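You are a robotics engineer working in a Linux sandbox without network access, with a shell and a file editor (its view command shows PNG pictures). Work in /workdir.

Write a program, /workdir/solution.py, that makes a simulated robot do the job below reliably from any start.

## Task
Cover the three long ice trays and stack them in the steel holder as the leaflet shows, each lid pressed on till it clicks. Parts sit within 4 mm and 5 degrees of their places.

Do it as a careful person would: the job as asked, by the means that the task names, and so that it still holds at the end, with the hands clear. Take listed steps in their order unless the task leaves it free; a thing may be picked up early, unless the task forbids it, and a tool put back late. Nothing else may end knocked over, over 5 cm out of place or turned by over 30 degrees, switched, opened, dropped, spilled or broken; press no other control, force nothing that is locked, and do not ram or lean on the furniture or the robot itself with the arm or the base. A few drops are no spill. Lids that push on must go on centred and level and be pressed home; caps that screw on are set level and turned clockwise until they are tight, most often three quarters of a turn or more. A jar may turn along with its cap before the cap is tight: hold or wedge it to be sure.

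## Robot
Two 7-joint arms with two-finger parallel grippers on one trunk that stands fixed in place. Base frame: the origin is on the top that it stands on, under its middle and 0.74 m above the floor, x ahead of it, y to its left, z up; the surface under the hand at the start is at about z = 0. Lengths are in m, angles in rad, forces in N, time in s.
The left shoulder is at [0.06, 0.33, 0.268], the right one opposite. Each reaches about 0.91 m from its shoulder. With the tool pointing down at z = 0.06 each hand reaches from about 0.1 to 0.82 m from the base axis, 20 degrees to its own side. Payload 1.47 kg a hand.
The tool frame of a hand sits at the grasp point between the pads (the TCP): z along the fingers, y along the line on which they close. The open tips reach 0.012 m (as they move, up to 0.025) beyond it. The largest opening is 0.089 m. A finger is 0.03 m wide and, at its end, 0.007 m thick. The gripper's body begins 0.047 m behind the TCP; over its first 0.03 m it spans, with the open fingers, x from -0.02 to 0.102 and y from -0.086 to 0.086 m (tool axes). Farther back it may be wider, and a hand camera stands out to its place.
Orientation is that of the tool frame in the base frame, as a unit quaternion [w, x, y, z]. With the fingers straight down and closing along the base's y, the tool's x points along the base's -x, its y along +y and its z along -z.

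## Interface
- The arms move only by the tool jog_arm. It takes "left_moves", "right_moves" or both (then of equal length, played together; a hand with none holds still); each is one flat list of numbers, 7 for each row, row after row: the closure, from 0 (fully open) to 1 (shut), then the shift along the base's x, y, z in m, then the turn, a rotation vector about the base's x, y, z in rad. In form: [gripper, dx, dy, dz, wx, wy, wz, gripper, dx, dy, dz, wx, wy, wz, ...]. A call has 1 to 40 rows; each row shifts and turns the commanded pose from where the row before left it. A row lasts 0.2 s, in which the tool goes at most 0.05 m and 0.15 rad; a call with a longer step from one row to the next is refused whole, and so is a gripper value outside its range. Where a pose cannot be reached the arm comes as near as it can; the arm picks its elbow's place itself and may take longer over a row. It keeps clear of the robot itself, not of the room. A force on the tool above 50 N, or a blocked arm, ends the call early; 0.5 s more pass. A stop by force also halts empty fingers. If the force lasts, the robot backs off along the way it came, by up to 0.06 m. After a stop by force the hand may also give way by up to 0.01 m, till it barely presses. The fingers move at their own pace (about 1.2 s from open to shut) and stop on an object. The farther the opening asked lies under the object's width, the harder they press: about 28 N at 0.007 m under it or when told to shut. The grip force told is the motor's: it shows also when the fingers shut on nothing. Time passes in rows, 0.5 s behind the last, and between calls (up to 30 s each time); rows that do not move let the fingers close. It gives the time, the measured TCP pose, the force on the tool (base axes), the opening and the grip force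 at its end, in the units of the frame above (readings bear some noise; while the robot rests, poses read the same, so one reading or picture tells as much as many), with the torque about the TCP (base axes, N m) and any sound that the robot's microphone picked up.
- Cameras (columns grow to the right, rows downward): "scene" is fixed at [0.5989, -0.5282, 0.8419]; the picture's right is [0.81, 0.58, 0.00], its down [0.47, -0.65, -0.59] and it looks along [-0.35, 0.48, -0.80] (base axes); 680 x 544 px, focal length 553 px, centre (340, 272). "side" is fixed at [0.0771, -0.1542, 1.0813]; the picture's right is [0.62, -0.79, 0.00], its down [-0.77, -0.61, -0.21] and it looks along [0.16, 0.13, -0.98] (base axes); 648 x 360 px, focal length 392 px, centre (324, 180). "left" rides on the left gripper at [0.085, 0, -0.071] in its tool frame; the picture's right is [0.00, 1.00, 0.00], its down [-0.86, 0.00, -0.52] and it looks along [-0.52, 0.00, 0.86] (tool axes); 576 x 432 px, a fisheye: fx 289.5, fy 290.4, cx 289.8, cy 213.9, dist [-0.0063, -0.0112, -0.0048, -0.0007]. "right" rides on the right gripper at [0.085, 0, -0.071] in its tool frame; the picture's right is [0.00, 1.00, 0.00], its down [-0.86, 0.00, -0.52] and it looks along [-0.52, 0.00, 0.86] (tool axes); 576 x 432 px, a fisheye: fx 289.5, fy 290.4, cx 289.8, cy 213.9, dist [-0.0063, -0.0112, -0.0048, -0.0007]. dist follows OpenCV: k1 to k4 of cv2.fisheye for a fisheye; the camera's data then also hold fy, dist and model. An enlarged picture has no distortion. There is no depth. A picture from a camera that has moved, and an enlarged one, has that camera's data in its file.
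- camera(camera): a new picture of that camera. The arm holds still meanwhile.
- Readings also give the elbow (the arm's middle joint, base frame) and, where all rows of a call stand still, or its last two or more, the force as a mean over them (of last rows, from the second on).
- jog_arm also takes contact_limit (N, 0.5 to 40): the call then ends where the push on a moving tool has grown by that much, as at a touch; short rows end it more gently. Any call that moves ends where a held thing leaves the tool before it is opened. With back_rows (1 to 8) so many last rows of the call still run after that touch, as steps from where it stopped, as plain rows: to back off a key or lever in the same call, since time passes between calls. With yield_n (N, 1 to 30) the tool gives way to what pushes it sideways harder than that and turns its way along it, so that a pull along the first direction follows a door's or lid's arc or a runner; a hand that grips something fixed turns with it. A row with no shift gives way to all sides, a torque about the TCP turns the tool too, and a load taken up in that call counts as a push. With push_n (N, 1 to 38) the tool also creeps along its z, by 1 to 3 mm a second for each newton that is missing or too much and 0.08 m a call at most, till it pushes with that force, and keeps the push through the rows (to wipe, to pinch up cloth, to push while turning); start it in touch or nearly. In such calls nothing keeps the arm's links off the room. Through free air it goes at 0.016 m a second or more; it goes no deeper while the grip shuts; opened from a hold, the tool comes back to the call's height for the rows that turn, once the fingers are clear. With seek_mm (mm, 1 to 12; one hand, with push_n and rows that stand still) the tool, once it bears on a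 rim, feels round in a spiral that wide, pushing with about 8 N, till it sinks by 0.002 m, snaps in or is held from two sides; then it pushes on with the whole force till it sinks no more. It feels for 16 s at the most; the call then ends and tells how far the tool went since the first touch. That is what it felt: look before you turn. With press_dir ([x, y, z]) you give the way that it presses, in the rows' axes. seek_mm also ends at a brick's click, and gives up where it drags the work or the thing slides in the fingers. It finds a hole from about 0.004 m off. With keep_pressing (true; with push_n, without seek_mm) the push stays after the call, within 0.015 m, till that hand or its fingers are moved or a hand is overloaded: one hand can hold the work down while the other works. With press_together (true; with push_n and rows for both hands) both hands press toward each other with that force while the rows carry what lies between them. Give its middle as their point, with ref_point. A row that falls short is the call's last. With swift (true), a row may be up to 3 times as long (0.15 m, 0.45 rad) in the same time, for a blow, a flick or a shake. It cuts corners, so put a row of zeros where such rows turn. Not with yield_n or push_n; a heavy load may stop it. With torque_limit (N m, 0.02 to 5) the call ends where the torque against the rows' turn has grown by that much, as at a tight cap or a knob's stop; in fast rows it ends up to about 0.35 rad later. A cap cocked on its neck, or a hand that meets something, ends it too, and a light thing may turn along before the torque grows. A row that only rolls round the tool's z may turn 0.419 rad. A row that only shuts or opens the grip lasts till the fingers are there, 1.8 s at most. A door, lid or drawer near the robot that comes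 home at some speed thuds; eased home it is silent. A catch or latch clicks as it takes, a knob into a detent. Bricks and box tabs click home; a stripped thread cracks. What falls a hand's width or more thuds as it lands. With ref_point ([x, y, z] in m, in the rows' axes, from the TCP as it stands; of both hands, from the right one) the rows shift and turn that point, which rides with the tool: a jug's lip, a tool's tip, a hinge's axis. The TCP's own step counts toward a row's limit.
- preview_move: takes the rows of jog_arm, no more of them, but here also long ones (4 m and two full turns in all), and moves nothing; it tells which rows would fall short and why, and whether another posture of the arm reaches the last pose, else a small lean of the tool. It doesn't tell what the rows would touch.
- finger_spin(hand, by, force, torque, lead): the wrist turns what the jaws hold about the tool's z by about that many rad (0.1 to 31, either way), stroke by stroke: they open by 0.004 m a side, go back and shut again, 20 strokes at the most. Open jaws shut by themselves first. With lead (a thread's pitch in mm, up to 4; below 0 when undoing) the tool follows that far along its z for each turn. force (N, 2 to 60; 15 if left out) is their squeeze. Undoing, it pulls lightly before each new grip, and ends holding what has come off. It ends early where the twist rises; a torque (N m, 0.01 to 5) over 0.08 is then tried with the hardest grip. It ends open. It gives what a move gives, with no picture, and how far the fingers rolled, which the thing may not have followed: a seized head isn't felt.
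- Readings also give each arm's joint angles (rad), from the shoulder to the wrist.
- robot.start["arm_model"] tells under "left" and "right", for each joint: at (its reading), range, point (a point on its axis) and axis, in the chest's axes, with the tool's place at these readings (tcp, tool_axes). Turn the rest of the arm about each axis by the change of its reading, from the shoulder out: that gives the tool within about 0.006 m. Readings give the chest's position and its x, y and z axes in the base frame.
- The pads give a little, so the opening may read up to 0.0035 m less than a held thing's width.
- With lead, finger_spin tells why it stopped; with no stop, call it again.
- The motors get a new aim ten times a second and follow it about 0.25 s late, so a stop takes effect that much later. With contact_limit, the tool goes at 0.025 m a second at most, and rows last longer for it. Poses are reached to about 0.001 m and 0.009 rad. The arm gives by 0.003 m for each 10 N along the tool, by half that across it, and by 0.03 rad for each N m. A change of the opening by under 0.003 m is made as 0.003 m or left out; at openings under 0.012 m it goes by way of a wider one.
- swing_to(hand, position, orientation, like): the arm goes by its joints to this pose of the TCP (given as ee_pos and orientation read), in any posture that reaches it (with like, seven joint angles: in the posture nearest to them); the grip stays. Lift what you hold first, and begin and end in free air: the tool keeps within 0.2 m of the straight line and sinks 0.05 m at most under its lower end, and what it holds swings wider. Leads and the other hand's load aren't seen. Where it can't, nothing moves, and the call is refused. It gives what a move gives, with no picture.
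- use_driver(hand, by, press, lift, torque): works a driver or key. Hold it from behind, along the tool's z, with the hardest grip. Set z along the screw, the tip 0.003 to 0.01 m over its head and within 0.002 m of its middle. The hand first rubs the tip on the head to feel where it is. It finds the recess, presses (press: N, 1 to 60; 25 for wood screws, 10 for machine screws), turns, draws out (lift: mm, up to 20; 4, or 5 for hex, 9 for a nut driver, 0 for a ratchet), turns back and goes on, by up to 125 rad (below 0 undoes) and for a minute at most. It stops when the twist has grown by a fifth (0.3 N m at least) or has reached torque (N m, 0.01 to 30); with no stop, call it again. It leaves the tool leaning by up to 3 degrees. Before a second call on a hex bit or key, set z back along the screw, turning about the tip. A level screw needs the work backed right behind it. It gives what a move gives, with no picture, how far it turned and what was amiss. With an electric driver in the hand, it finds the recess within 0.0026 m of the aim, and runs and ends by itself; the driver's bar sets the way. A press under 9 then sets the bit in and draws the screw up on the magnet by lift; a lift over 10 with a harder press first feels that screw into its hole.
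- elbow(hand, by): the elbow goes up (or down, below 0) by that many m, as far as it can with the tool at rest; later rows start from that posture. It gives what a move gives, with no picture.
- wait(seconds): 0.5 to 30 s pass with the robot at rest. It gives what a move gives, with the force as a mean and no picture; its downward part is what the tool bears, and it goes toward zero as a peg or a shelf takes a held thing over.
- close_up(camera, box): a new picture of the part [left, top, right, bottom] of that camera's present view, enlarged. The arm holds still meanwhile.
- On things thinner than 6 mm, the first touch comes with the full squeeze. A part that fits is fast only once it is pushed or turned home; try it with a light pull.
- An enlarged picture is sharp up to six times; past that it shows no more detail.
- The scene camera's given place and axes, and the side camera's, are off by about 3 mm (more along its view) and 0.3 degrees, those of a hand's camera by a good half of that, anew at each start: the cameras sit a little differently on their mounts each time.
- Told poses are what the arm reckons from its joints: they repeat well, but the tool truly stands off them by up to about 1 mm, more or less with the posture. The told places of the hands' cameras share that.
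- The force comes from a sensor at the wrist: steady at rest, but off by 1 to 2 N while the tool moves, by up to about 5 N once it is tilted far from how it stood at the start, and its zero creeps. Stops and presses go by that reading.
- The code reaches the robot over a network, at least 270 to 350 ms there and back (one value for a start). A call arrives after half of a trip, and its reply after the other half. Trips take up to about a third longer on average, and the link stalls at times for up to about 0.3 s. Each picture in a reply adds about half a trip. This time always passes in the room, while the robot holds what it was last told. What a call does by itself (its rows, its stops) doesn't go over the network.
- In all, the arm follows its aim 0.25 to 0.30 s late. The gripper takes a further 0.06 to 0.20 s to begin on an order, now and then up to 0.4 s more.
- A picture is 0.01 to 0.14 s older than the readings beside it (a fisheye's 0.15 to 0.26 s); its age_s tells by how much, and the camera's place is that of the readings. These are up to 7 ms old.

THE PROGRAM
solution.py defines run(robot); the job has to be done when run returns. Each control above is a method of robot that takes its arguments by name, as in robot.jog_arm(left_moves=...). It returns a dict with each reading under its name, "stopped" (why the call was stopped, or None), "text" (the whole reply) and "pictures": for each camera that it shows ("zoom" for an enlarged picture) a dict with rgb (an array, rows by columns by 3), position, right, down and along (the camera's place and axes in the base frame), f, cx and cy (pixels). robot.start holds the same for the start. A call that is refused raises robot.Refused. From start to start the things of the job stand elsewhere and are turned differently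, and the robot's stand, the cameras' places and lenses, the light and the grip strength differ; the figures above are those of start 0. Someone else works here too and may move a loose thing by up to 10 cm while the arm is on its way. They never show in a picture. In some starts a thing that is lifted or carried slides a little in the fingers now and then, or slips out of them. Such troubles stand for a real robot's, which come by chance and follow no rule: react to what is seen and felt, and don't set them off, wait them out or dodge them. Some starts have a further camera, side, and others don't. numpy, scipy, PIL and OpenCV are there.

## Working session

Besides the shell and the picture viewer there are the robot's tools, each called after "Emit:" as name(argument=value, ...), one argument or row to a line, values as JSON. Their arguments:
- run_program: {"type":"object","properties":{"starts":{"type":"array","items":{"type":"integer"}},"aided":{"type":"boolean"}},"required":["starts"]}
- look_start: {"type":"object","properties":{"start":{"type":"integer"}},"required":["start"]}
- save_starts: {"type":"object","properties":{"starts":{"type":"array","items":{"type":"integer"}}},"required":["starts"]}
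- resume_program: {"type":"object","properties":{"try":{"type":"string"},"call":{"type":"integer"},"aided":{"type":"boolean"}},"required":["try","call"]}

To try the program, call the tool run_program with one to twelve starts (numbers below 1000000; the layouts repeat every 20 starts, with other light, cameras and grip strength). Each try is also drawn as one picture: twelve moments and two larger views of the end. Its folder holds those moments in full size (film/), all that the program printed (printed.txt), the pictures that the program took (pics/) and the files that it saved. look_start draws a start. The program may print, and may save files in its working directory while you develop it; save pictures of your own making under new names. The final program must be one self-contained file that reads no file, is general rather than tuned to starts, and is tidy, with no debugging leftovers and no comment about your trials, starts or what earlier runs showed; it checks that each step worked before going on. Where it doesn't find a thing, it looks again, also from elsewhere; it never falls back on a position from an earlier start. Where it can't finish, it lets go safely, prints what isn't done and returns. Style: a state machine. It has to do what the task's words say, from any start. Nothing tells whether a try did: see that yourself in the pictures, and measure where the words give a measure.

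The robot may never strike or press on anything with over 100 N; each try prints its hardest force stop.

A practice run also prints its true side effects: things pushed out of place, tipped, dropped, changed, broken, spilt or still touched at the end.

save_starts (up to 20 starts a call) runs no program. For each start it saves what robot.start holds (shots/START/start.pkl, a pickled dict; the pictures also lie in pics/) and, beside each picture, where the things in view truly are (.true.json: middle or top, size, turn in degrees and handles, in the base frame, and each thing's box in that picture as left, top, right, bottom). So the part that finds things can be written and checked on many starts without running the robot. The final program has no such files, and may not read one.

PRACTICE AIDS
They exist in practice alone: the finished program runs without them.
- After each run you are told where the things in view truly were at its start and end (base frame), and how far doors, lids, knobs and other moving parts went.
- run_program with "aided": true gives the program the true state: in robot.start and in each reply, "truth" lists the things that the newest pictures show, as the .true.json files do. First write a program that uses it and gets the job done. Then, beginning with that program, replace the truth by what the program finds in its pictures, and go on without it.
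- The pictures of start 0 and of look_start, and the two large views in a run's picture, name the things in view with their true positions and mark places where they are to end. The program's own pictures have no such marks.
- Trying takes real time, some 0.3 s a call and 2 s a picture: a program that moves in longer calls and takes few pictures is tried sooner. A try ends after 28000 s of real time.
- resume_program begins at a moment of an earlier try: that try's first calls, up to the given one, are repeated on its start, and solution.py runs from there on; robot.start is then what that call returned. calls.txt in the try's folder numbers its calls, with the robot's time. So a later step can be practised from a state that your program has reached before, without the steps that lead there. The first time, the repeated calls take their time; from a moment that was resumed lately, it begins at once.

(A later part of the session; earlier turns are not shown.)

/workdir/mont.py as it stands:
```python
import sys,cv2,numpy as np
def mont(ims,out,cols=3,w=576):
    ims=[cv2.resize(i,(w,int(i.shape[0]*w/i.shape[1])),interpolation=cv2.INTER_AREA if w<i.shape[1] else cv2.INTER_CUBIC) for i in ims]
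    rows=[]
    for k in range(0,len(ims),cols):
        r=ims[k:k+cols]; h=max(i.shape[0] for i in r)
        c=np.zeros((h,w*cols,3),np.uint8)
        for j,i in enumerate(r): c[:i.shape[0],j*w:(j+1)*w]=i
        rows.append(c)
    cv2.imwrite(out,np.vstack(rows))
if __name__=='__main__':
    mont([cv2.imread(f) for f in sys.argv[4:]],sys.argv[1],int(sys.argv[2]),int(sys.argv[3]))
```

```bash
cd /workdir && cat src/e_plan.py src/f_job.py
```

```text
# ------------------------------------------------------------------ planning


@dataclass(frozen=True)
class Kind:
    """How one kind of part is handled."""
    shape: object      # its shape, given its width
    width: float
    squeeze: float     # the opening to ask for
    held_gap: float    # the opening that results
    lean: float        # the preferred lean of the hand along the part
    depths: tuple      # heights of the fingertips over its middle, best first
    resting: float     # how far over its seat it may come to rest when it is put in


TRAYS = Kind(tray_shape, 0.048, 0.0, 0.046, 0.2, (-0.012, -0.005), 0.0035)
LIDS = Kind(lid_shape, 0.053, 0.038, 0.0385, 0.0, (-0.011, -0.009, -0.007, -0.005, -0.003, -0.001), 0.02)
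OFFSETS = (0.0, 0.014, -0.014, 0.03, -0.03, 0.045, -0.045, 0.06, -0.06)
LEANS = (0.0, 0.1, 0.2, 0.35, 0.5, -0.15, -0.3, -0.45)
OPENINGS = (0.021, 0.014, 0.008)
STAND_OFF = shift(z=-0.07)


@dataclass
class Grasp:
    arm: Arm
    part: Thing
    hold: np.ndarray   # the tool's pose in the part's frame
    opening: float
    direct: bool       # whether the part can go into the holder when held so


def holds(kind):
    """Ways to hold a part across its width, each with its cost."""
    for flip, offset, lean, depth in itertools.product((shift(), HALF_TURN), OFFSETS, LEANS, kind.depths):
        tips = flip @ shift(offset, 0, depth + 0.013 * abs(np.sin(lean)))
        hold = tips @ FINGERS_DOWN @ turn(y=lean) @ shift(z=-tip_reach(kind.held_gap))
        cost = (offset / 0.025) ** 2 + abs(lean - kind.lean) / 0.12 + (depth - kind.depths[0]) / 0.002
        yield cost + 1.5 * (lean < 0), hold


def free_opening(tool, kind, obstacles):
    """The widest opening with which the hand can come to this pose and shut, or None."""
    if clearance(placed(tool, hand_boxes(kind.held_gap)), obstacles) < 0.001:
        return None
    for spare in OPENINGS:
        hand = hand_boxes(kind.width + spare)
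        if all(clearance(placed(tool @ shift(z=-back), hand), obstacles) > 0.002 for back in (0, 0.03, 0.06)):
            return kind.width + spare
    return None


def way_to_put(arm, place, hold, kind, obstacles):
    """The tool's pose that puts a part, held so, in a place, either way round; or None."""
    hand = hand_boxes(kind.width + OPENINGS[1])
    for tool in sorted((place @ flip @ hold for flip in (shift(), HALF_TURN)), key=arm.strain):
        if arm.strain(tool) < 1 and clearance(placed(tool, hand), obstacles) > 0.002:
            return tool
    return None


def plan_grasp(arms, parts, kind, things, holder, seat, avoid):
    """The cheapest grasp of any of the parts that is clear and in reach, or None."""
    options = []
    for arm, part, (cost, hold) in itertools.product(arms, parts, holds(kind)):
        tool = part.pose @ hold
        if arm.strain(tool) < 1 and arm.side * tool[1, 3] > -0.2:
            tried = sum(distance(tool, pose) < 0.01 for pose in avoid)
            far = np.linalg.norm(tool[:3, 3] - arm.foot) > 0.5
            options.append((cost + 3 * arm.strain(tool) + 4 * tried + 6 * far + 3 * tilt_of(part.pose),
                            arm, part, hold))
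    options.sort(key=lambda option: option[0])
    for direct in (True, False):
        previews = 0
        for _, arm, part, hold in options:
            tool = part.pose @ hold
            put = way_to_put(arm, seat, hold, kind, holder.boxes()) if direct else tool
            if put is None:
                continue
            opening = free_opening(tool, kind, boxes_of(thing for thing in things if thing is not part))
            if opening is None:
                continue
            above = at_height(tool @ STAND_OFF, max(TRAVEL_HEIGHT, tool[2, 3] + 0.07))
            if arm.can_follow([above, tool @ STAND_OFF, tool, at_height(tool, TRAVEL_HEIGHT),
                               at_height(put, TRAVEL_HEIGHT), put]):
                return Grasp(arm, part, hold, opening, direct)
            previews += 1
            if previews == 25:
                break
    return None


def free_spot(arm, hold, kind, things, boards):
    """The tool's pose that lays the held part on level, open ground where it is easy to take."""
    obstacles, half = boxes_of(things), kind.shape().half
    places = [board.pose @ shift(y=y, z=max(box.corners()[:, 2].max() for box in board.shape.boxes[::3]))
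              for board in boards for y in np.arange(-0.08, 0.081, 0.01)]
    places += [flat(x, y, 0, yaw) for x in np.arange(0.24, 0.37, 0.02) for y in np.arange(-0.3, 0.31, 0.02)
               for yaw in np.arange(4) * np.pi / 4]
    for ground in sorted(places, key=lambda place: distance(place, shift(0.34, arm.side * 0.27))):
        place = ground @ shift(z=half[2])
        if clearance([Box(place, half + (0.008, 0.01, -0.002))], obstacles) > 0:
            tool = way_to_put(arm, place, hold, kind, obstacles)
            if tool is not None and arm.can_follow([at_height(tool, TRAVEL_HEIGHT), tool]):
                return tool
    return None


# ------------------------------------------------------------------ the job

LEAFLET_ORDER = ("black tray", "lid", "red tray", "lid", "teal tray", "lid")
SEAT_HEIGHTS = (0.028, 0.0465, 0.0705, 0.089, 0.113, 0.1315)
WORK_AREA = ((0.04, -0.64), (0.64, 0.64))
VIEWPOINTS = (((0.3, 0.42, 0.36, 0.4), (0.48, 0.34, 0.35, 0.4), (0.46, 0.06, 0.34, 0.1), (0.22, 0.08, 0.34, 0.1)),
              ((0.27, 0.5, 0.4, 0.5), (0.5, 0.48, 0.4, 0.5), (0.4, 0.2, 0.42, 0.3), (0.3, 0.0, 0.38, 0.1)))
MOST_SETBACKS = 14


class State(Enum):
    PREPARE = auto()
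    SURVEY = auto()
    APPROACH = auto()
    PICK = auto()
    SET_ASIDE = auto()
    ALIGN = auto()
    INSERT = auto()
    CHECK_TRAY = auto()
    PRESS_LID = auto()
    ADVANCE = auto()
    RECOVER = auto()
    GIVE_UP = auto()
    END = auto()


def surroundings(thing, margin):
    """Corners of the space round a thing, to aim a picture at."""
    corners = np.concatenate([box.corners() for box in thing.shape.boxes])
    extra = (margin, margin, 0)
    return apply(thing.pose, Box.between(corners.min(0) - extra, corners.max(0) + extra).corners())


class Job:
    """Each state is the method of the same name, and gives the state that follows."""

    def __init__(self, robot):
        self.robot = robot
        self.arms = [Arm(robot, "left"), Arm(robot, "right")]
        self.holder, self.boards, self.loose = None, [], []
        self.stack = []          # the finished parts, posed in the holder's frame
        self.grasp = None
        self.goal = None         # the tool's pose with the held part on its seat
        self.hold = None         # the tool's pose in the frame of the part that it holds
        self.failed_grasps = []
        self.surveys = 0
        self.setbacks = 0

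    def run(self):
        state = State.PREPARE
        while state is not State.END:
            try:
                state = getattr(self, state.name.lower())()
            except (Trouble, self.robot.Refused) as trouble:
                print(f"{state.name.lower()}: {trouble}")
                self.setbacks += 1
                state = State.RECOVER if self.setbacks < MOST_SETBACKS else State.GIVE_UP

    # what is known

    @property
    def wanted(self):
        return LEAFLET_ORDER[len(self.stack)]

    @property
    def kind(self):
        return LIDS if self.wanted == "lid" else TRAYS

    @property
    def seat(self):
        """Where the wanted part belongs: a tray in the holder's middle, a lid right on its tray."""
        over = self.stack[-1].pose if self.kind is LIDS else shift()
        return at_height(self.holder.pose @ over, SEAT_HEIGHTS[len(self.stack)])

    def stacked(self):
        return [Thing(part.shape, self.holder.pose @ part.pose) for part in self.stack]

    def things(self):
        return [self.holder, *self.boards, *self.loose, *self.stacked()]

    def filled_holder(self):
        return Shape(HOLDER.edges, HOLDER.boxes + boxes_of(self.stack), HOLDER.likelihood)

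    def still_held(self):
        gap, force = self.arm.gap, self.arm.read("grasp_force")
        return self.kind.held_gap - 0.006 < gap < self.kind.width + 0.004 and force > 0.6

    # measuring

    def scan(self, arm):
        """Views of this arm's side of the table; the slanting ones show the clear lids."""
        views = []
        for viewpoint in VIEWPOINTS[self.surveys % 2]:
            target = arm.viewpoint(*viewpoint)
            if not arm.can_follow([target]):
                continue
            arm.move(target)
            for x, y in itertools.product((0.21, 0.45), (0.13, 0.43)):
                tile = Box(shift(x, arm.side * y, 0.02), np.array([0.14, 0.16, 0]))
                if unit(apply(inverse(target @ CAMERA @ LENS), tile.pose[:3, 3]))[2] > 0.6:
                    views.append(arm.look(tile.corners()))
        arm.park()
        return views

    def measure_hold(self):
        """See how the part lies in the fingers now, as it may have slid."""
        if not self.still_held():
            raise Trouble(f"the {self.wanted} is not in the hand")
        part = Thing(self.kind.shape(self.arm.gap), self.arm.pose @ inverse(self.hold))
        view = self.arm.look(surroundings(part, 0.012))
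        seen = fit(part.shape, part.pose, [view], np.array([0.004, 0.0005, 0.006, 0.01, 0.07, 0.006]), 0.016)
        if seen.score < 0.35:
            raise Trouble(f"the {self.wanted} does not show in the hand as it should")
        self.hold = inverse(seen.pose) @ self.arm.pose

    def measure_holder(self, views):
        seen = fit(self.filled_holder(), self.holder.pose, views, LEVEL / 2, 0.006)
        if seen.score < 0.4:
            raise Trouble("the holder is not where it was")
        self.holder.pose = seen.pose

    def measure_tray(self, index, views):
        """The pose, in the holder's frame, of the tray that should be on this seat."""
        seat = self.holder.pose @ shift(z=SEAT_HEIGHTS[index])
        seen = fit(TRAY, seat, views, np.array([0.003, 0.003, 0.001, 0.02, 0.02, 0.02]), 0.008, self.holder.boxes())
        off = move_between(seat, seen.pose)
        if seen.score < 0.5 or (np.abs(off) > (0.005, 0.005, 0.0035, 0.06, 0.06, 0.06)).any():
            raise Trouble(f"the {LEAFLET_ORDER[index]} is not on its seat")
        return flat(off[0], off[1], SEAT_HEIGHTS[index], off[5])

    # states

    def prepare(self):
        for arm in self.arms:
            arm.park()
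        for arm in self.arms:
            for viewpoint in VIEWPOINTS[1]:
                if arm.calibrate():
                    break
                arm.move(arm.viewpoint(*viewpoint))
            arm.park()
        return State.SURVEY

    def survey(self):
        views = [view for arm in self.arms for view in self.scan(arm)]
        self.surveys += 1
        found = find_holder(views, WORK_AREA, self.filled_holder())
        if not found or found[0].score < 0.45:
            raise Trouble("the holder is not to be seen")
        self.holder = Thing(HOLDER, found[0].pose)
        solid = boxes_of([self.holder, *self.stacked()])
        trays = [tray for tray in find_trays(views, WORK_AREA, 0.026, solid) if tray.score > 0.45]
        trays = best_apart(trays, 3 - (len(self.stack) + 1) // 2, solid)
        solid += boxes_of(trays)
        lids = [lid for lid in find_lids(views, WORK_AREA, 0.018, solid) if lid.score > 0.52]
        self.loose = trays + best_apart(lids, 3 - len(self.stack) // 2, solid)
        self.boards = [board for board in find_boards(views, WORK_AREA, solid) if board.score > 0.5]
        return State.APPROACH

    def approach(self):
        parts = [part for part in self.loose if part.name == self.wanted]
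        if not parts:
            raise Trouble(f"no {self.wanted} is to be seen")
        self.grasp = plan_grasp(self.arms, parts, self.kind, self.things(), self.holder, self.seat, self.failed_grasps)
        if self.grasp is None:
            raise Trouble(f"there is no way to take the {self.wanted}")
        self.arm, part = self.grasp.arm, self.grasp.part
        ready = part.pose @ self.grasp.hold @ STAND_OFF
        self.arm.grip(self.grasp.opening)
        self.arm.move(at_height(ready, max(TRAVEL_HEIGHT, ready[2, 3])))
        if self.arm.touch(ready, 6):
            raise Trouble("something is in the hand's way")
        view = self.arm.look(surroundings(part, 0.025))
        seen = fit(part.shape, part.pose, [view], np.array([0.004, 0.004, 0.0003, 0.005, 0.005, 0.02]), 0.01,
                   self.holder.boxes())
        if seen.score < 0.5:
            raise Trouble(f"the {self.wanted} is not where it was")
        part.pose = seen.pose
        return State.PICK

    def pick(self):
        tool = self.grasp.part.pose @ self.grasp.hold
        self.failed_grasps.append(tool)
        self.arm.move(tool @ shift(z=-0.05), within=0.001)
        if self.arm.touch(tool, 4) and distance(self.arm.pose, tool) > 0.003:
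            raise Trouble("the fingers met something")
        self.hold = self.grasp.hold
        self.arm.grip(self.kind.squeeze)
        if not self.still_held():
            raise Trouble(f"the fingers missed the {self.wanted}")
        self.loose.remove(self.grasp.part)
        self.arm.rise()
        self.failed_grasps.pop()
        return State.ALIGN if self.grasp.direct else State.SET_ASIDE

    def set_aside(self):
        """Lay the held part down, to take it anew in a better way."""
        self.lay_down()
        return State.RECOVER

    def lay_down(self):
        self.arm.rise()
        tool = free_spot(self.arm, self.grasp.hold, self.kind, self.things(), self.boards)
        if tool is None:
            tool = self.grasp.part.pose @ self.grasp.hold
        self.arm.move(at_height(tool, TRAVEL_HEIGHT))
        if not self.arm.touch(shift(z=0.015) @ tool, 4):
            self.arm.touch(shift(z=-0.001) @ tool, 6, step=0.0015)
        self.let_go()

    def let_go(self):
        self.arm.grip(self.kind.width + OPENINGS[1])
        self.hold = None

    def align(self):
        """Look past the held part from both sides of the holder, and work out where to put it."""
        over = way_to_put(self.arm, self.seat, self.hold, self.kind, [])
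        if over is None:
            return State.SET_ASIDE
        over = at_height(over, TRAVEL_HEIGHT)
        views = []
        for place in sorted((over @ shift(y=y) for y in (0.065, -0.065)), key=lambda each: distance(each, self.arm.pose)):
            self.arm.move(place)
            views.append(self.arm.look(surroundings(self.holder, 0.005)))
            views[-1].in_the_way += placed(place @ inverse(self.hold), self.kind.shape(self.arm.gap + 0.004).boxes)
        self.measure_hold()
        self.measure_holder(views)
        if self.kind is LIDS:
            self.stack[-1].pose = self.measure_tray(len(self.stack) - 1, views)
        self.goal = way_to_put(self.arm, self.seat, self.hold, self.kind, self.holder.boxes())
        return State.SET_ASIDE if self.goal is None else State.INSERT

    def insert(self):
        self.arm.move(at_height(self.goal, TRAVEL_HEIGHT), within=0.0005)
        if not self.arm.touch(shift(z=0.025) @ self.goal, 5):
            self.arm.move(shift(z=0.025) @ self.goal, within=0.0004)
            self.arm.touch(shift(z=-0.004) @ self.goal, 4, step=0.0015)
        if self.arm.pose[2, 3] - self.goal[2, 3] > self.kind.resting:
            raise Trouble(f"the {self.wanted} did not go down to its seat")
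        self.let_go()
        return State.PRESS_LID if self.kind is LIDS else State.CHECK_TRAY

    def check_tray(self):
        self.arm.rise()
        views = [self.arm.look(surroundings(self.holder, 0.005))]
        self.stack.append(Thing(TRAY, self.measure_tray(len(self.stack), views)))
        return State.ADVANCE

    def press_lid(self):
        """Press on the lid's middle with the fingertips, harder and harder, till it clicks."""
        gap = 0.02
        hold = shift(z=0.004 + tip_reach(gap)) @ FINGERS_DOWN
        tool = min((self.seat @ flip @ hold for flip in (shift(), HALF_TURN)),
                   key=lambda each: np.linalg.norm(move_between(self.arm.pose, each)))
        self.arm.move(at_height(self.arm.pose, tool[2, 3] + 0.03), step=0.01)
        self.arm.grip(gap)
        self.arm.move(shift(z=0.025) @ tool, within=0.001)
        self.arm.touch(shift(z=-0.004) @ tool, 3, step=0.0015)
        if self.arm.pose[2, 3] - tool[2, 3] > 0.012:
            raise Trouble("the lid does not lie on its tray")
        clicked = any(self.arm.push(force) for force in (10, 18, 25, 32, 38))
        self.arm.move(shift(z=0.02) @ tool, step=0.01)
        if not clicked:
            raise Trouble("the lid did not click")
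        self.stack.append(Thing(LID, inverse(self.holder.pose) @ self.seat))
        return State.ADVANCE

    def advance(self):
        self.arm.park()
        self.failed_grasps.clear()
        if len(self.stack) < len(LEAFLET_ORDER):
            return State.APPROACH
        print("All three trays are covered and stacked.")
        return State.END

    def recover(self):
        if self.hold is not None and self.still_held():
            self.arm.rise(step=0.01)
            return State.ALIGN
        self.hold = None
        self.arm.grip(max(self.arm.gap, 0.06))
        self.arm.park()
        return State.SURVEY if len(self.stack) < len(LEAFLET_ORDER) else State.ADVANCE

    def give_up(self):
        print("Not done:", ", ".join(LEAFLET_ORDER[len(self.stack):]))
        return State.END


def run(robot):
    Job(robot).run()
```

```bash
cd /workdir && cat dev/hook.py dev/sum.sh dev/ds.py; ls runs | tail -40
```

```text
# ---- dev logging
import pickle,sys,traceback,time as _time
np.set_printoptions(suppress=True,linewidth=200,precision=1)
class Dev: truth=[]; pics=[]; state=''; t=0; job=None; calls=0; known={}
def _tp(t): return flat(*t['centre'],np.radians(t['yaw']))
def _err(P,name):
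    c=[t for t in Dev.truth if name in t['name']]
    if not c: return ''
    t=min(c,key=lambda t:distance(_tp(t),P)); T=_tp(t)
    if T[:3,0]@P[:3,0]<0: T=T@HALF_TURN
    return np.array([*apply(inverse(T),P[:3,3])*1000,np.degrees(wrap(np.arctan2(P[1,0],P[0,0])-yaw_of(T),np.pi)),np.degrees(tilt_of(P)),t['tilt']])
class Spy:
    def __init__(s,r): s.r=r; s.start=r.start; s.Refused=r.Refused
    def __getattr__(s,n):
        def f(**k):
            r=getattr(s.r,n)(**k); Dev.calls+=1; Dev.t=r.get('time_s',Dev.t)
            if r.get('truth'): Dev.truth=r['truth']
            if n=='close_up':
                a=[a for a in Dev.job.arms if a.name==k['camera']][0]; p=dict(r['pictures']['zoom'])
                p['rgb']=cv2.imencode('.jpg',p['rgb'],[1,95])[1]
                p.update(truth=r.get('truth',[]),tool=a.pose,gap=a.gap,hand=a.name,mount=a.mount,state=Dev.state,level=len(Dev.job.stack),call=Dev.calls,survey=Dev.job.surveys); Dev.pics.append(p)
            if n=='preview_move' and 'every row is in reach' not in r['text']: print('     preview',len(list(k.values())[0])//7,r['text'][:260].replace('\n',' '))
            if n=='jog_arm':
                h='left' if 'left_moves' in k else 'right'
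                if r['stopped'] or r.get('heard') or 'push_n' in k:
                    g=Dev.job.goal; o='' if g is None or Dev.state not in('insert','press_lid') else ((r[h+'_ee_pos']-g[:3,3])@turn(z=yaw_of(g))[:3,:3])*1000
                    print('     jog',{a:b for a,b in k.items() if 'moves' not in a},(r['stopped'] or '')[:34],'| heard',r.get('heard'),'z %.4f'%r[h+'_ee_pos'][2],o,'F',np.array(r[h+'_ft_force']),r[h+'_finger_gap'],r[h+'_grasp_force'])
            return r
        return f
_fit=fit
def fit(shape,guess,views,spread,reach,boxes=()):
    r=_fit(shape,guess,views,spread,reach,boxes); who=sys._getframe(1).f_code.co_name
    if Dev.state not in('survey',) and not who.startswith(('<','find')):
        n={dark_line:'milky',dark_step:'ice tray',colour_step:'holder'}[shape.likelihood]
        print('     fit',who,'%.2f'%r.score,'moved',move_between(guess,r.pose)*[1e3,1e3,1e3,57.3,57.3,57.3],'ERR',_err(r.pose@shift(z=.065*(n=='holder')),n) if shape is not FINGERS else '')
        if shape is not FINGERS: Dev.fits.append(dict(who=who,name=n,edges=shape.edges,own=_bx(shape.boxes),width=shape.half[1]*2,guess=guess,views=[(v.index,v.pose,_bx(v.in_the_way)) for v in views],spread=spread,reach=reach,boxes=_bx(boxes),truth=Dev.truth,level=len(Dev.job.stack)))
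    return r
_bx=lambda B:[(b.pose,b.half) for b in B]
Dev.fits=[]; _vi=View.__init__
def _vinit(s,*a): _vi(s,*a); s.index=len(Dev.pics)-1
View.__init__=_vinit
def _wrap(n):
    f=getattr(Job,n)
    def g(s):
        Dev.state=n; print(f'[{Dev.t:.0f}s call {Dev.calls}] {n} {len(s.stack)}')
        try: return f(s)
        finally:
            if n=='survey':
                Dev.truth=list({(t['name'],tuple(t['centre'])):t for p in Dev.pics if p['state']==n and p['survey']==Dev.pics[-1]['survey'] for t in p['truth']}.values())
                for t in [s.holder,*s.loose,*s.boards]:
                    if t: print('     ',t.name,'%.2f'%t.score,t.pose[:3,3]*1000,_err(t.pose@shift(z=.065*(t is s.holder)),'holder' if t is s.holder else 'milky' if t.name=='lid' else t.name[:3]+'' if t.name else 'board'))
                if s.surveys>1: print('      TRUTH',[(t['name'][5:10],t['centre'],t['yaw'],t['tilt']) for t in Dev.truth if 'long' in t['name'] or 'holder' in t['name']])
            if n=='approach' and s.grasp: h=s.grasp.hold; print('     grasp',s.arm.name,'off',apply(h,[0,0,.024])*1000*-np.sign(h[0,0]),'lean %.2f'%np.arcsin(h[2,0]),'open %.3f'%s.grasp.opening,s.grasp.direct,'strain %.2f'%s.arm.strain(s.grasp.part.pose@h))
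    setattr(Job,n,g)
for _s in State:
    if hasattr(Job,_s.name.lower()): _wrap(_s.name.lower())
def run(robot):
    Dev.job=Job(Spy(robot)); t0=_time.process_time()
    try: Dev.job.run()
    except Exception: traceback.print_exc(file=sys.stdout)
    finally:
        pickle.dump((Dev.pics,Dev.fits),open('pics.pkl','wb')); print('RESULT',len(Dev.job.stack),'setbacks',Dev.job.setbacks,'cpu',round(_time.process_time()-t0)); print(' '*3000)
MOST_SETBACKS=3
#!/bin/sh
for d in /workdir/runs/$1_start*; do echo "== $(basename $d) $(grep RESULT $d/printed.txt)"; grep -n -E "^[a-z_]+: |Traceback|Error|passed its|set_aside|Not done" $d/printed.txt | cut -c1-170 | head -${2:-8}; done
import pickle,glob,sys,functools,time
sys.path.insert(0,'/workdir')
from mont import mont
@functools.lru_cache(4)
def data(d): return pickle.load(open(glob.glob(f'/workdir/runs/{d}/data.pkl')[-1],'rb'))
for f in ('a_geometry','b_shapes','c_vision'): exec(open(f'/workdir/src/{f}.py').read())
np.set_printoptions(suppress=True,linewidth=200,precision=2)
def tpose(t): return flat(*t['centre'],np.radians(t['yaw']))
def things(p,n): return [t for t in p['truth'] if n in t['name']]
def mkview(p,mount=None): return View(p,np.eye(4) if mount is None else p['tool']@mount@inverse(p['tool']),[Box(b.pose,b.half+0.001) for b in placed(p['tool'],hand_boxes(p['gap'])[:-1])])
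def draw(v,ths,boxes=(),k=1):
    im=cv2.resize(v.rgb[...,::-1],None,fx=k,fy=k,interpolation=cv2.INTER_CUBIC).copy()
    for t in ths:
        P=Probes(t.shape,t.pose,[v],0.003,boxes)
        if not len(P.sides): continue
        s=P.support(np.zeros(len(P.sides)),0.001)
        for u,q in zip(v.project(P.points),s): cv2.circle(im,tuple((((u+0.5)*k-0.5)*16).astype(int)),24,(0,255,0) if q>0.4 else (255,0,255),-1,cv2.LINE_AA,4)
        cv2.putText(im,f'{t.score:.2f}',tuple((v.project(t.pose[:3,3])*k).astype(int)),0,0.5,(0,255,255),1)
    return im
def err(P,t):
    T=tpose(t); d=apply(inverse(T),P[:3,3])*1000
    return np.array([*d,np.degrees(wrap(np.arctan2(P[1,0],P[0,0])-yaw_of(T),np.pi)),np.degrees(tilt_of(P))-t['tilt']])
def mount_from(x):
    C=shift(.085,0,-.071); return C@moved(x)@inverse(C)
def mounts(D):
    out={}
    for h in ('left','right'):
        p=D[f'fingers_{h}0'] if f'fingers_{h}0' in D else D[f'survey_{h}0']; cam=p['tool']@CAMERA
        f=fit(FINGERS,cam,[View(p,np.eye(4),[])],np.array([.002]*3+[.003]*3),0.008)
        out[h]=CAMERA@inverse(f.pose)@p['tool']
    return out
def views(run,prefix):
    D=data(run); M=mounts(D); P=[p for n,p in D.items() if n.startswith(prefix)]
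    T={'truth':list({(t['name'],round(t['centre'][0],2)):t for p in P for t in p['truth']}.values())}
    return [mkview(p,M[p['hand']]) for p in P],T
002_start0
003_start0
004_start0
005_start0
006_start26
006_start28
007_start28
008_start28
009_start20
009_start21
009_start22
009_start23
009_start24
009_start25
009_start26
009_start27
009_start28
009_start29
010_start30
010_start31
010_start32
010_start33
010_start34
010_start35
010_start36
010_start37
011_start0
011_start27
012_start0
013_start0
014_start27
015_start27
016_start20
016_start21
016_start22
016_start23
016_start24
016_start25
```

```bash
cd /workdir && for s in 20 21; do echo == $s; cut -c1-230 runs/016_start$s/printed.txt | grep -v '^ *$'; done
```

```text
== 20
[0s call 0] prepare 0
     fit calibrate 1.00 moved [ 0.8 -1.8 -1.3 -0.  -0.   0. ] ERR 
     fit calibrate 0.99 moved [-1.9  1.8  0.5 -0.  -0.  -0. ] ERR 
[8s call 4] survey 0
       0.00 [351.2  48.4   0.7] [-0.4 -2.2  0.7 -0.1  0.   0. ]
      red tray 0.70 [416.5 308.7  27.5] [ 1.8 -1.4 -0.5  0.4  1.1  0. ]
      teal tray 0.58 [250.7 319.   27.4] [ 1.1 -0.6 -0.6 -0.2  2.7  0. ]
      black tray 0.54 [332.5 313.9  27.1] [ 0.9  0.5 -0.9  0.4  0.9  0. ]
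      lid 0.83 [ 352.6 -271.2   20.7] [-0.1  0.4 -1.3 -0.4  1.1  0. ]
      lid 0.70 [ 224. -212.   14.] [-0.  -0.  -1.   0.3 13.3 14. ]
      lid 0.67 [ 434.8 -255.8   20.7] [ 0.3  0.2 -1.3 -0.6  1.7  0. ]
       0.79 [333.5 313.7   0.2] [ 0.7 -0.5 -5.8  0.4  0.   0. ]
       0.80 [ 352.8 -275.2   -2.1] [ -4.1   1.  -10.1  -0.4   0.    0. ]
[50s call 54] approach 0
     fit approach 0.83 moved [-0.1  0.   0.2 -0.  -0.   0.2] ERR [ 0.8  0.6 -0.7  0.6  0.9  0. ]
     grasp left off [ -0.1   0.  -10. ] lean 0.20 open 0.069 True strain 0.00
[76s call 59] pick 0
[84s call 63] align 0
     fit measure_hold 0.89 moved [-0.3  0.5  1.2 -0.2  0.1 -0.1] ERR [1.5 0.1 0.5 0.2 0.2 1. ]
     fit measure_holder 0.74 moved [0.7 0.2 0.1 0.  0.  0.8] ERR [ 0.4 -2.   0.9  0.7  0.   0. ]
[91s call 68] insert 0
     jog {'contact_limit': 4} stopped in row 20 (left hand): the | heard None z 0.0417 [ 0.1 -0.2  1.4] F [-0.5 -0.3 -2.2] 0.0464 24.6
[112s call 77] check_tray 0
     fit measure_tray 0.84 moved [-0.5  0.7  0.  -0.1 -0.1 -0.2] ERR [ 0.7 -0.2  0.9  0.5  0.1  1. ]
[114s call 79] advance 1
[119s call 80] approach 1
     fit approach 0.80 moved [-0.3 -0.1 -0.2  0.  -0.  -0.1] ERR [-0.3  0.3 -1.5 -0.5  1.1  0. ]
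     grasp right off [14. -0. 11.] lean -0.00 open 0.074 True strain 0.00
[129s call 85] pick 1
[140s call 90] align 1
     fit measure_hold 0.48 moved [ 0.3  0.5 -2.1 -0.  -0.8 -0. ] ERR [-0.6  0.  -2.1 -0.4  0.8  1. ]
     fit measure_holder 0.66 moved [-0.7  2.3 -0.1 -0.  -0.  -0.8] ERR [-0.4  0.3  0.7 -0.   0.   0. ]
     fit measure_tray 0.91 moved [-0.4 -1.3 -0.3  0.1 -0.  -0. ] ERR [ 0.1  0.2  0.4 -0.   0.1  1. ]
[147s call 95] insert 1
     jog {'contact_limit': 4} stopped in row 20 (right hand): th | heard None z 0.0600 [-0.2 -0.3 -1.8] F [-0.7 -0.1  0. ] 0.0532 27.2
[166s call 104] press_lid 1
     jog {'contact_limit': 3} stopped in row 18 (right hand): th | heard None z 0.0773 [-15.   -0.6  15.5] F [-0.1 -0.1  0.6] 0.0205 0.0
     jog {'push_n': 10}  | heard None z 0.0769 [-15.2  -0.3  15.1] F [-2.  -2.9  9.4] 0.0205 0.4
     jog {'push_n': 18}  | heard snap z 0.0755 [-14.8   0.   13.7] F [-4.2 -5.1 16.3] 0.0211 2.8
[182s call 112] advance 2
[189s call 114] approach 2
     fit approach 0.93 moved [-0.4  0.6  0.1  0.   0.   0.2] ERR [ 1.4 -0.8 -0.4  0.6  1.1  0. ]
     grasp left off [ -0.1   0.  -10. ] lean 0.20 open 0.069 True strain 0.00
[199s call 119] pick 2
[211s call 125] align 2
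     fit measure_hold 0.87 moved [-0.9 -0.2  0.6  0.1 -0.1  0.1] ERR [ 0.8 -0.8  0.2  0.8  0.2  1. ]
     fit measure_holder 0.73 moved [ 0.8 -2.5 -0.2 -0.   0.   0.3] ERR [ 0.4 -2.2  0.5  0.3  0.   0. ]
[215s call 130] insert 2
     jog {'contact_limit': 4} stopped in row 20 (left hand): the | heard None z 0.0842 [ 0.1 -0.5  0.8] F [-0.7 -0.3 -0.6] 0.046 25.2
[234s call 139] check_tray 2
     fit measure_tray 0.82 moved [ 0.2  0.2  0.2  0.1 -0.1  0.3] ERR [1.4 0.1 0.1 0.6 0.1 0. ]
[236s call 141] advance 3
[240s call 142] approach 3
     fit approach 0.77 moved [-0.7  0.5 -0.2 -0.  -0.1  0.3] ERR [-0.4  0.6 -1.6 -0.3  1.7  0. ]
     grasp right off [-0.  0. 11.] lean -0.00 open 0.074 True strain 0.00
[250s call 147] pick 3
[259s call 151] align 3
     fit measure_hold 0.61 moved [ 0.2  0.3 -2.2 -0.  -0.7 -0.1] ERR [-0.7  0.1 -2.6  0.4  0.5  2. ]
     fit measure_holder 0.66 moved [-1.1  2.3  0.1 -0.   0.  -0.3] ERR [-0.7  0.1  0.5 -0.   0.   0. ]
     fit measure_tray 0.91 moved [ 0.3 -1.9 -0.5 -0.1  0.  -0. ] ERR [ 0.3  0.3 -0.4 -0.1  0.1  0. ]
[266s call 156] insert 3
     jog {'contact_limit': 4} stopped in row 14 (right hand): th | heard None z 0.1123 [-0.8 -0.7  8.1] F [-1.1  0.5 -1. ] 0.0532 27.2
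[282s call 165] press_lid 3
     jog {'contact_limit': 3} stopped in row 19 (right hand): th | heard None z 0.1193 [-0.4 -0.2 15.1] F [-0.1 -0.3  1. ] 0.0196 0.0
     jog {'push_n': 10}  | heard None z 0.1191 [-1.  -0.3 14.9] F [-0.8 -1.2  8.9] 0.0196 0.0
     jog {'push_n': 18}  | heard None z 0.1184 [-1.9 -0.1 14.2] F [-2.6 -4.5 17.7] 0.0205 1.6
     jog {'push_n': 25}  | heard snap z 0.1176 [-1.7  0.1 13.4] F [-3.5 -7.6 23.1] 0.0205 2.4
[300s call 174] advance 4
[307s call 176] approach 4
     preview 17 left hand would fall short: row 8 (row 8: the arm would meet the robot's body; short by 0.01 m and 0.0 rad; another posture of the arm reaches the last pose)
     fit approach 0.90 moved [0.1 0.3 0.  0.  0.2 0.8] ERR [ 1.2 -0.4 -0.6  0.6  2.6  0. ]
     grasp left off [ -0.1   0.  -10. ] lean 0.20 open 0.069 True strain 0.75
[316s call 182] pick 4
[326s call 186] align 4
     fit measure_hold 0.85 moved [-0.   0.2 -1.  -0.  -0.4 -0. ] ERR [ 1.8 -0.6 -0.9  0.   0.2  3. ]
     fit measure_holder 0.45 moved [ 1.2 -0.3  0.   0.   0.   0.3] ERR [ 0.5 -0.2  0.6  0.3  0.   0. ]
[331s call 191] insert 4
     jog {'contact_limit': 4} stopped in row 19 (left hand): the | heard None z 0.1281 [-0.1 -0.5  0.7] F [-0.3  0.1 -2. ] 0.0473 25.1
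[348s call 200] check_tray 4
     fit measure_tray 0.79 moved [-1.2 -0.7  0.1  0.   0.2  0.1] ERR [ 1.2  0.3 -0.3  0.4  0.2  0. ]
[349s call 202] advance 5
[354s call 203] approach 5
     preview 11 right hand would fall short: row 5 (row 5: the arm would meet the robot's body; short by 0.024 m and 0.0 rad; another posture of the arm reaches the last pose)
     fit approach 0.45 moved [ 0.7 -0.1 -0.1 -0.   0.1  0.2] ERR [ 1.7 -0.2 -1.1  0.5 13.3 14. ]
     grasp right off [-0.   0.   5.2] lean -0.30 open 0.074 True strain 0.00
approach: the lid is not where it was
[366s call 209] recover 5
[372s call 212] survey 5
       0.00 [349.4  48.6   0.8] [-0.3 -0.4  0.8  0.   0.   0. ]
      lid 0.71 [ 223.2 -213.6   13.5] [-0.5  0.8 -1.5 -0.1 12.9 14. ]
       0.81 [ 356.2 -270.9    0.3] [-0.5 -3.1 -7.7 -0.4  0.   0. ]
       0.79 [332.8 314.5  -1.9] [ 1.5  0.3 -7.9  0.6  0.   0. ]
      TRUTH [(' free', [0.349, 0.049, 0.065], 84.0, 0), ('black', [0.35, 0.049, 0.028], -96.0, 0), ('red i', [0.35, 0.05, 0.071], -96.0, 0), ('teal ', [0.35, 0.047, 0.114], -96.0, 0), ('milky', [0.224, -0.213, 0.015], 92.0, 14), (
[418s call 262] approach 5
     fit approach 0.37 moved [ 2.8 -0.4 -0.2 -0.   0.   0.2] ERR [ 2.3  0.4 -1.7  0.1 12.9 14. ]
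     grasp right off [-0.   0.   3.2] lean -0.30 open 0.074 True strain 0.09
approach: the lid is not where it was
[442s call 267] recover 5
[449s call 270] survey 5
       0.00 [349.5  48.7   1. ] [-0.3 -0.6  1.  -0.3  0.   0. ]
      lid 0.74 [ 223.5 -212.1   14. ] [ 0.9  0.4 -1.   0.2 13.2 14. ]
       0.71 [ 352.7 -271.6    0.3] [-0.5  0.4 -7.7 -0.4  0.   0. ]
       0.76 [335.6 312.8   0.3] [-0.1 -2.6 -5.7  0.5  0.   0. ]
      TRUTH [(' free', [0.349, 0.049, 0.065], 84.0, 0), ('black', [0.35, 0.049, 0.028], -96.0, 0), ('red i', [0.35, 0.05, 0.071], -96.0, 0), ('teal ', [0.35, 0.047, 0.114], -96.0, 0), ('milky', [0.224, -0.213, 0.015], 92.0, 14), (
[490s call 320] approach 5
     preview 11 right hand would fall short: row 5 (row 5: the arm would meet the robot's body; short by 0.024 m and 0.0 rad; another posture of the arm reaches the last pose)
     fit approach 0.47 moved [ 1.  -0.5 -0.1 -0.   0.1  0.4] ERR [ 1.9 -0.  -1.1  0.5 13.2 14. ]
     grasp right off [-0.   0.   3.2] lean -0.30 open 0.074 True strain 0.00
approach: the lid is not where it was
[517s call 326] give_up 5
Not done: lid
RESULT 5 setbacks 3 cpu 53
== 21
[0s call 0] prepare 0
     fit calibrate 1.00 moved [ 3.1 -0.9 -3.2  0.  -0.   0. ] ERR 
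     fit calibrate 0.95 moved [-1.4  0.8  1.1  0.  -0.  -0. ] ERR 
[8s call 4] survey 0
       0.00 [322.7  96.1  -0.1] [ 0.1  0.4 -0.1  0.1  0.   0. ]
      red tray 0.70 [345.5 371.8  28.2] [0.7 0.6 0.2 0.2 1.4 0. ]
      black tray 0.66 [262.5 381.7  27.9] [ 0.5  1.6 -0.1  0.2  2.4  0. ]
      teal tray 0.60 [181.2 391.2  28.3] [ 1.2 -0.1  0.3  0.1  3.   0. ]
      lid 0.65 [ 175.6 -120.2   13.2] [ 1.   0.  -0.8  0.5 14.8 16. ]
      lid 0.53 [ 376.  -220.4   20.3] [ 0.6  0.1 -1.7  0.3  1.   0. ]
      lid 0.52 [ 293.6 -209.    20.5] [ 0.9  0.6 -1.5  0.6  1.4  0. ]
       0.89 [265.4 381.1  -0. ] [ 0.2 -1.3 -6.   0.3  0.   0. ]
       0.77 [ 292.9 -211.8   -1.1] [-1.9  0.8 -9.1  0.1  0.   0. ]
[57s call 54] approach 0
     fit approach 0.86 moved [-0.6 -0.4 -0.1 -0.   0.1  0. ] ERR [-0.2  1.1 -0.2  0.2  2.4  0. ]
     grasp left off [ -0.1   0.  -10. ] lean 0.20 open 0.069 True strain 0.19
[83s call 59] pick 0
[93s call 63] align 0
     fit measure_hold 0.89 moved [-0.8  0.7 -1.2 -0.2 -0.5 -0. ] ERR [ 0.6  1.  -1.3  0.1  0.5  2. ]
     fit measure_holder 0.86 moved [-0.1 -0.  -0.1 -0.   0.   0.2] ERR [-0.   0.4 -0.2  0.2  0.   0. ]
[99s call 68] insert 0
     jog {'contact_limit': 4} stopped in row 20 (left hand): the | heard None z 0.0423 [-1.   0.  -0.3] F [-0.2 -0.6 -1.9] 0.0467 24.2
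[120s call 76] check_tray 0
     fit measure_tray 0.83 moved [-0.8 -0.2  0.1  0.  -0.2 -0.2] ERR [ 0.1  1.2 -0.1  0.1  0.2  0. ]
[123s call 78] advance 1
[127s call 79] approach 1
     fit approach 0.65 moved [-1.2  0.1 -0.2 -0.  -0.1  0. ] ERR [-0.6  0.2 -1.9  0.4  0.9  0. ]
     grasp right off [14. -0. 11.] lean -0.00 open 0.074 True strain 0.00
[139s call 84] pick 1
     jog {} stopped in row 7 (right hand): the | heard None z 0.1537  F [ 0.  -0.1 -0.4] 0.0389 2.4
pick: the right arm stopped: stopped in row 7 (right hand): the held thing left the tool; the commanded pose is now the measured one
[150s call 89] recover 1
[152s call 90] align 1
     fit measure_hold 0.82 moved [ 0.5 -0.2 -5.3 -0.   0.2 -0. ] ERR [-0.4  0.5 -2.5  0.   0.3  1. ]
     fit measure_holder 0.79 moved [-1.  -0.9  0.  -0.  -0.   0. ] ERR [-1.  -0.6 -0.2  0.3  0.   0. ]
     fit measure_tray 0.81 moved [-1.  -0.3  0.1  0.   0.4 -0.2] ERR [-1.1  0.2 -0.1  0.1  0.4  0. ]
[157s call 95] insert 1
[176s call 103] press_lid 1
     jog {'contact_limit': 3} stopped in row 18 (right hand): th | heard None z 0.0769 [-14.8   0.5  12.2] F [0.3 0.  0.9] 0.02 0.1
     jog {'push_n': 10}  | heard None z 0.0766 [-15.3   1.3  11.9] F [-1.5 -3.2 10.3] 0.02 0.8
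     jog {'push_n': 18}  | heard None z 0.0762 [-15.5   1.7  11.5] F [-3.2 -6.1 17.8] 0.0207 2.1
     jog {'push_n': 25}  | heard snap z 0.0749 [-15.2   1.8  10.2] F [-5.5 -9.1 24.8] 0.0216 3.9
     jog {} stopped in row 3 (right hand): the | heard None z 0.0779 [-14.5  -0.2  13.2] F [0.2 0.  0.2] 0.02 0.1
press_lid: the right arm stopped: stopped in row 3 (right hand): the held thing left the tool; the commanded pose is now the measured one
[193s call 111] recover 1
[202s call 114] survey 1
       0.00 [322.7  96.4   0.1] [0.4 0.4 0.1 0.4 0.  0. ]
      red tray 0.79 [345.8 372.2  27.9] [ 1.2  0.4 -0.1  0.2  0.9  0. ]
      teal tray 0.74 [182.  391.8  28.6] [ 1.9 -0.7  0.6  0.1  3.7  0. ]
      lid 0.67 [ 175.6 -120.9   12.9] [ 0.4 -0.4 -1.1  0.9 14.5 16. ]
      lid 0.60 [ 293.3 -210.8   19.7] [-0.9  0.6 -2.3 -0.2  0.6  0. ]
       0.77 [ 297.  -210.7    0.4] [-0.3 -3.  -7.6  0.   0.   0. ]
       0.84 [266.2 383.9  -1.2] [ 3.1 -1.8 -7.2  0.3  0.   0. ]
      TRUTH [(' free', [0.323, 0.096, 0.065], -95.0, 0), ('black', [0.324, 0.095, 0.028], -95.0, 0), ('red i', [0.346, 0.371, 0.028], -97.0, 0), ('teal ', [0.181, 0.39, 0.028], -97.0, 0), ('milky', [0.175, -0.121, 0.014], 54.0, 16
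[250s call 164] approach 1
     fit approach 0.71 moved [ 0.4 -0.  -0.  -0.   0.1  0.2] ERR [-0.4  0.6 -2.3 -0.   0.5  0. ]
     grasp right off [14. -0.  9.] lean -0.00 open 0.074 True strain 0.00
[275s call 169] pick 1
[286s call 173] align 1
     fit measure_hold 0.70 moved [-0.2  0.  -6.   0.   3.  -0. ] ERR [-0.2 -0.3 -1.9  0.3  2.6  2. ]
     fit measure_holder 0.73 moved [-1.2 -0.4 -0.1 -0.  -0.   0.1] ERR [-0.9  0.   0.   0.4  0.   0. ]
     fit measure_tray 0.81 moved [-0.8 -0.6 -0.6 -0.   0.1 -0.3] ERR [-0.7  0.5 -0.6  0.2  0.2  0. ]
[292s call 178] insert 1
     jog {'contact_limit': 4} stopped in row 12 (right hand): th | heard None z 0.0779 [ 0.   0.2 11.1] F [ 0.  -0.2  0.8] 0.0368 2.3
[312s call 187] press_lid 1
     jog {'contact_limit': 3} stopped in row 11 (right hand): th | heard None z 0.0887 [-15.5  -0.4  21.9] F [ 0.  -0.2  1.1] 0.0196 0.1
press_lid: the lid does not lie on its tray
[320s call 191] give_up 1
Not done: lid, red tray, lid, teal tray, lid
RESULT 1 setbacks 3 cpu 35
```

View /workdir/start0/pics/000_scene.png

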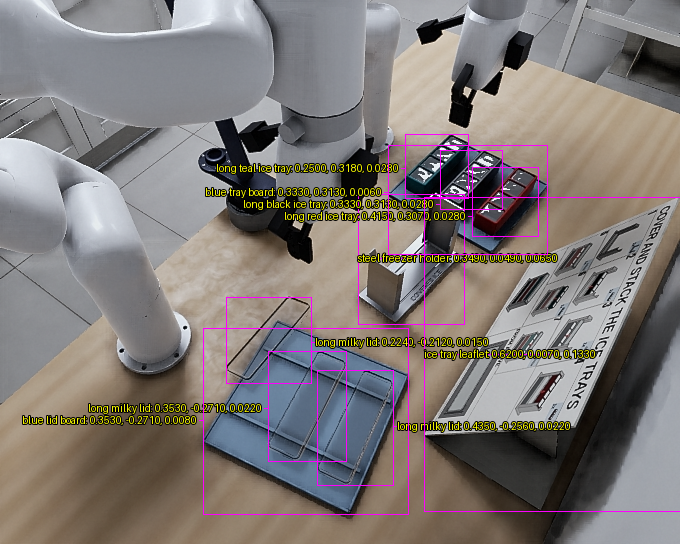

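```bash
cd /workdir && for s in 22 23; do echo == $s; cut -c1-200 runs/016_start$s/printed.txt | grep -v '^ *$'; done
```

```text
== 22
[0s call 0] prepare 0
     fit calibrate 0.95 moved [ 4.2  0.5 -2.  -0.1  0.   0.1] ERR 
     fit calibrate 0.97 moved [-2.8  1.6  3.7  0.1  0.  -0.1] ERR 
[8s call 4] survey 0
       0.00 [376.7 -13.6  -1.6] [ 0.   0.5 -1.6  0.2  0.   0. ]
      red tray 0.72 [447.1 240.9  27.7] [ 0.9 -0.  -0.3 -0.   0.7  0. ]
      black tray 0.54 [364.6 248.1  27.4] [ 1.1 -0.5 -0.6  0.   1.5  0. ]
      teal tray 0.53 [281.9 255.4  27.5] [ 0.4  0.2 -0.5 -0.   1.5  0. ]
      lid 0.62 [ 445.6 -220.9   16.4] [ 0.2  0.4 -2.6  0.8  4.5  6. ]
      lid 0.56 [ 347.  -329.6   17.2] [ 1.4 -0.1 -2.8 -0.3  4.2  4. ]
      lid 0.53 [ 231.2 -254.    18.5] [-1.   0.3 -1.5  0.1  4.3  5. ]
       0.70 [368.1 249.6  -1.3] [ 3.  -3.9 -7.3  0.1  0.   0. ]
       0.73 [ 341.1 -295.8    0.2] [-1.9 -3.1 -7.8  0.3  0.   0. ]
[55s call 54] approach 0
     fit approach 0.82 moved [-0.4 -0.5  0.1  0.  -0.  -0.1] ERR [ 0.8 -1.  -0.4 -0.1  1.5  0. ]
     grasp left off [ -0.1   0.  -10. ] lean 0.20 open 0.069 True strain 0.00
[83s call 59] pick 0
[93s call 63] align 0
     fit measure_hold 0.91 moved [-0.4 -0.2  0.9  0.1 -0.2 -0.1] ERR [ 0.8  0.3  0.4 -0.   0.3  1. ]
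     fit measure_holder 0.83 moved [ 0.7 -0.8  0.1  0.   0.   0.2] ERR [ 0.8 -0.3 -1.4  0.4  0.   0. ]
[98s call 68] insert 0
     jog {'contact_limit': 4} stopped in row 17 (left hand): the | heard None z 0.0466 [ 0.5 -0.5  6. ] F [ 0.5 -0.1 -1.9] 0.0464 25.9
insert: the black tray did not go down to its seat
[117s call 76] recover 0
[121s call 77] align 0
     jog {} stopped in row 4 (left hand): the  | heard None z 0.2000  F [ 0.1  0.1 -0.3] 0.0277 1.3
align: the left arm stopped: stopped in row 4 (left hand): the held thing left the tool; the commanded pose is now the measured one
[126s call 80] recover 0
[132s call 82] survey 0
       0.00 [375.6 -12.7   0.1] [-0.3  1.9  0.1 -0.5  0.   0. ]
      red tray 0.79 [446.8 240.8  27.7] [ 0.8  0.2 -0.3 -0.   0.7  0. ]
      teal tray 0.70 [282.9 255.4  27.3] [ 0.5 -0.9 -0.7 -0.   5.2  0. ]
      lid 0.75 [ 230.5 -254.7   17.2] [-1.3  1.3 -2.8  0.4  3.8  5. ]
      lid 0.70 [ 444.8 -221.1   17.9] [ 0.2  1.2 -1.1  0.9  5.1  6. ]
      lid 0.68 [ 346.9 -331.4   18.5] [-0.4  0.2 -1.5 -0.2  3.9  4. ]
       0.76 [ 341.7 -294.7   -0.9] [-0.8 -3.6 -8.9  0.2  0.   0. ]
       0.80 [367.3 248.3   0. ] [ 1.6 -3.2 -6.  -0.   0.   0. ]
      TRUTH [(' free', [0.377, -0.014, 0.065], 38.0, 0), ('black', [0.376, -0.008, 0.033], -141.0, 90), ('red i', [0.447, 0.24, 0.028], -95.0, 0), ('teal ', [0.282, 0.255, 0.028], -95.0, 0), ('milky',
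[181s call 132] approach 0
     grasp left off [ -0.1   0.  -10. ] lean 0.20 open 0.069 True strain 0.00
approach: no black tray is to be seen
[181s call 132] give_up 0
Not done: black tray, lid, red tray, lid, teal tray, lid
RESULT 0 setbacks 3 cpu 35
== 23
[0s call 0] prepare 0
     fit calibrate 1.00 moved [ 2.6 -1.8  0.6  0.1  0.  -0. ] ERR 
     fit calibrate 0.95 moved [-0.6  0.   5.7 -0.   0.   0. ] ERR 
[8s call 4] survey 0
       0.00 [327.   33.8   0.1] [-0.1  0.2  0.1  0.3  0.   0. ]
      red tray 0.72 [388.  294.6  27.5] [-0.4 -0.1 -0.5 -0.4  1.6  0. ]
      teal tray 0.63 [227.1 332.7  27.8] [-0.2 -0.1 -0.2 -0.4  3.9  0. ]
      black tray 0.59 [307.7 313.7  28. ] [-0.1 -0.7 -0.  -0.4  3.4  0. ]
      lid 0.69 [ 228.9 -232.7   19.7] [-1.9 -0.   0.7 -0.6 11.2 12. ]
      lid 0.68 [ 356.  -246.9   20.8] [ 0.2  1.  -1.2 -0.   1.4  0. ]
      lid 0.56 [ 445.4 -181.    18.5] [-2.   0.5 -0.5 -0.3  4.9  6. ]
       0.77 [309.9 312.9   0.6] [-0.4 -3.1 -5.4 -0.4  0.   0. ]
       0.83 [ 356.4 -250.1   -0.7] [-3.1  0.8 -8.7 -0.1  0.   0. ]
[52s call 54] approach 0
     fit approach 0.89 moved [-0.4 -0.1 -0.1  0.   0.  -0.1] ERR [-0.6 -0.8 -0.1 -0.5  3.3  0. ]
     grasp left off [ -0.1   0.  -10. ] lean 0.20 open 0.069 True strain 0.00
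[80s call 59] pick 0
[89s call 63] align 0
     fit measure_hold 0.86 moved [ 1.9  0.1 -1.4  0.  -1.3 -0.2] ERR [ 2.6 -0.6 -1.4  0.   1.5  3. ]
     fit measure_holder 0.68 moved [ 1.1 -2.3  0.   0.   0.   0.3] ERR [ 1.  -2.1  0.1  0.7  0.   0. ]
[94s call 68] insert 0
     jog {'contact_limit': 4} stopped in row 20 (left hand): the | heard None z 0.0437 [-0.6 -0.4  0.9] F [ 0.  -0.4 -2.4] 0.0476 25.3
[114s call 77] check_tray 0
     fit measure_tray 0.85 moved [-2.7  0.1  0.2  0.   0.3  0.4] ERR [ 1.2 -0.8 -0.7  0.   0.3  1. ]
[117s call 79] advance 1
[121s call 80] approach 1
     fit approach 0.66 moved [-0.9 -0.8 -0.2 -0.  -0.1 -0.2] ERR [-0.7  0.2 -1.3 -0.2  1.4  0. ]
     grasp right off [14. -0. 11.] lean -0.00 open 0.074 True strain 0.00
[133s call 85] pick 1
[144s call 91] align 1
     fit measure_hold 0.80 moved [-0.6  0.2 -3.1 -0.   0.2 -0.1] ERR [-1.7  0.6 -2.  -0.2  0.3  2. ]
     fit measure_holder 0.63 moved [-2.6  5.5 -0.   0.  -0.  -0.3] ERR [-1.6  3.4  0.   0.3  0.   0. ]
     fit measure_tray 0.82 moved [-2.9 -5.   1.1  0.1  0.7  0.3] ERR [-1.5 -0.4  0.2 -0.3  0.7  1. ]
[150s call 96] insert 1
     jog {'contact_limit': 4} stopped in row 3 (right hand): the | heard None z 0.0872 [ 0.   0.2 24.6] F [-4.5 -2.7  1. ] 0.0532 27.5
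insert: the lid did not go down to its seat
[167s call 104] recover 1
[170s call 105] align 1
     fit measure_hold 0.41 moved [ 1.3 -0.4 -6.9 -0.   7.5  0.1] ERR [-1.2  0.1 -3.9 -0.2  7.3  8. ]
     fit measure_holder 0.58 moved [-0.1 -1.7 -0.1  0.  -0.  -0.2] ERR [-0.9  2.4 -0.  -0.9  0.   0. ]
     fit measure_tray 0.82 moved [ 0.1 -4.3  1.7  0.1  0.4  1. ] ERR [1.4 0.  0.6 0.2 0.4 1. ]
[174s call 110] insert 1
     jog {'contact_limit': 4} stopped in row 3 (right hand): the | heard None z 0.0911 [ 0.  -0.3 23.7] F [-1.9 -2.9 -0.8] 0.0532 28.1
insert: the lid did not go down to its seat
[188s call 118] recover 1
[191s call 119] align 1
     fit measure_hold 0.62 moved [ 0.8 -0.2 -1.8  0.   2.1 -0.1] ERR [-0.5  0.1 -4.4 -0.   2.3  3. ]
     fit measure_holder 0.64 moved [ 0.3 -2.7 -0.1  0.  -0.   0.2] ERR [-0.6 -0.4 -0.1 -0.6  0.   0. ]
     fit measure_tray 0.89 moved [ 0.  -1.5  1.3  0.   0.4  0.9] ERR [ 1.7  0.   0.2 -0.8  0.4  1. ]
[195s call 124] insert 1
     jog {'contact_limit': 4} stopped in row 3 (right hand): the | heard None z 0.0926 [-0.4 -0.5 24.1] F [-1.4 -1.7  0.1] 0.0532 28.0
insert: the lid did not go down to its seat
[209s call 132] give_up 1
Not done: lid, red tray, lid, teal tray, lid
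RESULT 1 setbacks 3 cpu 20
```

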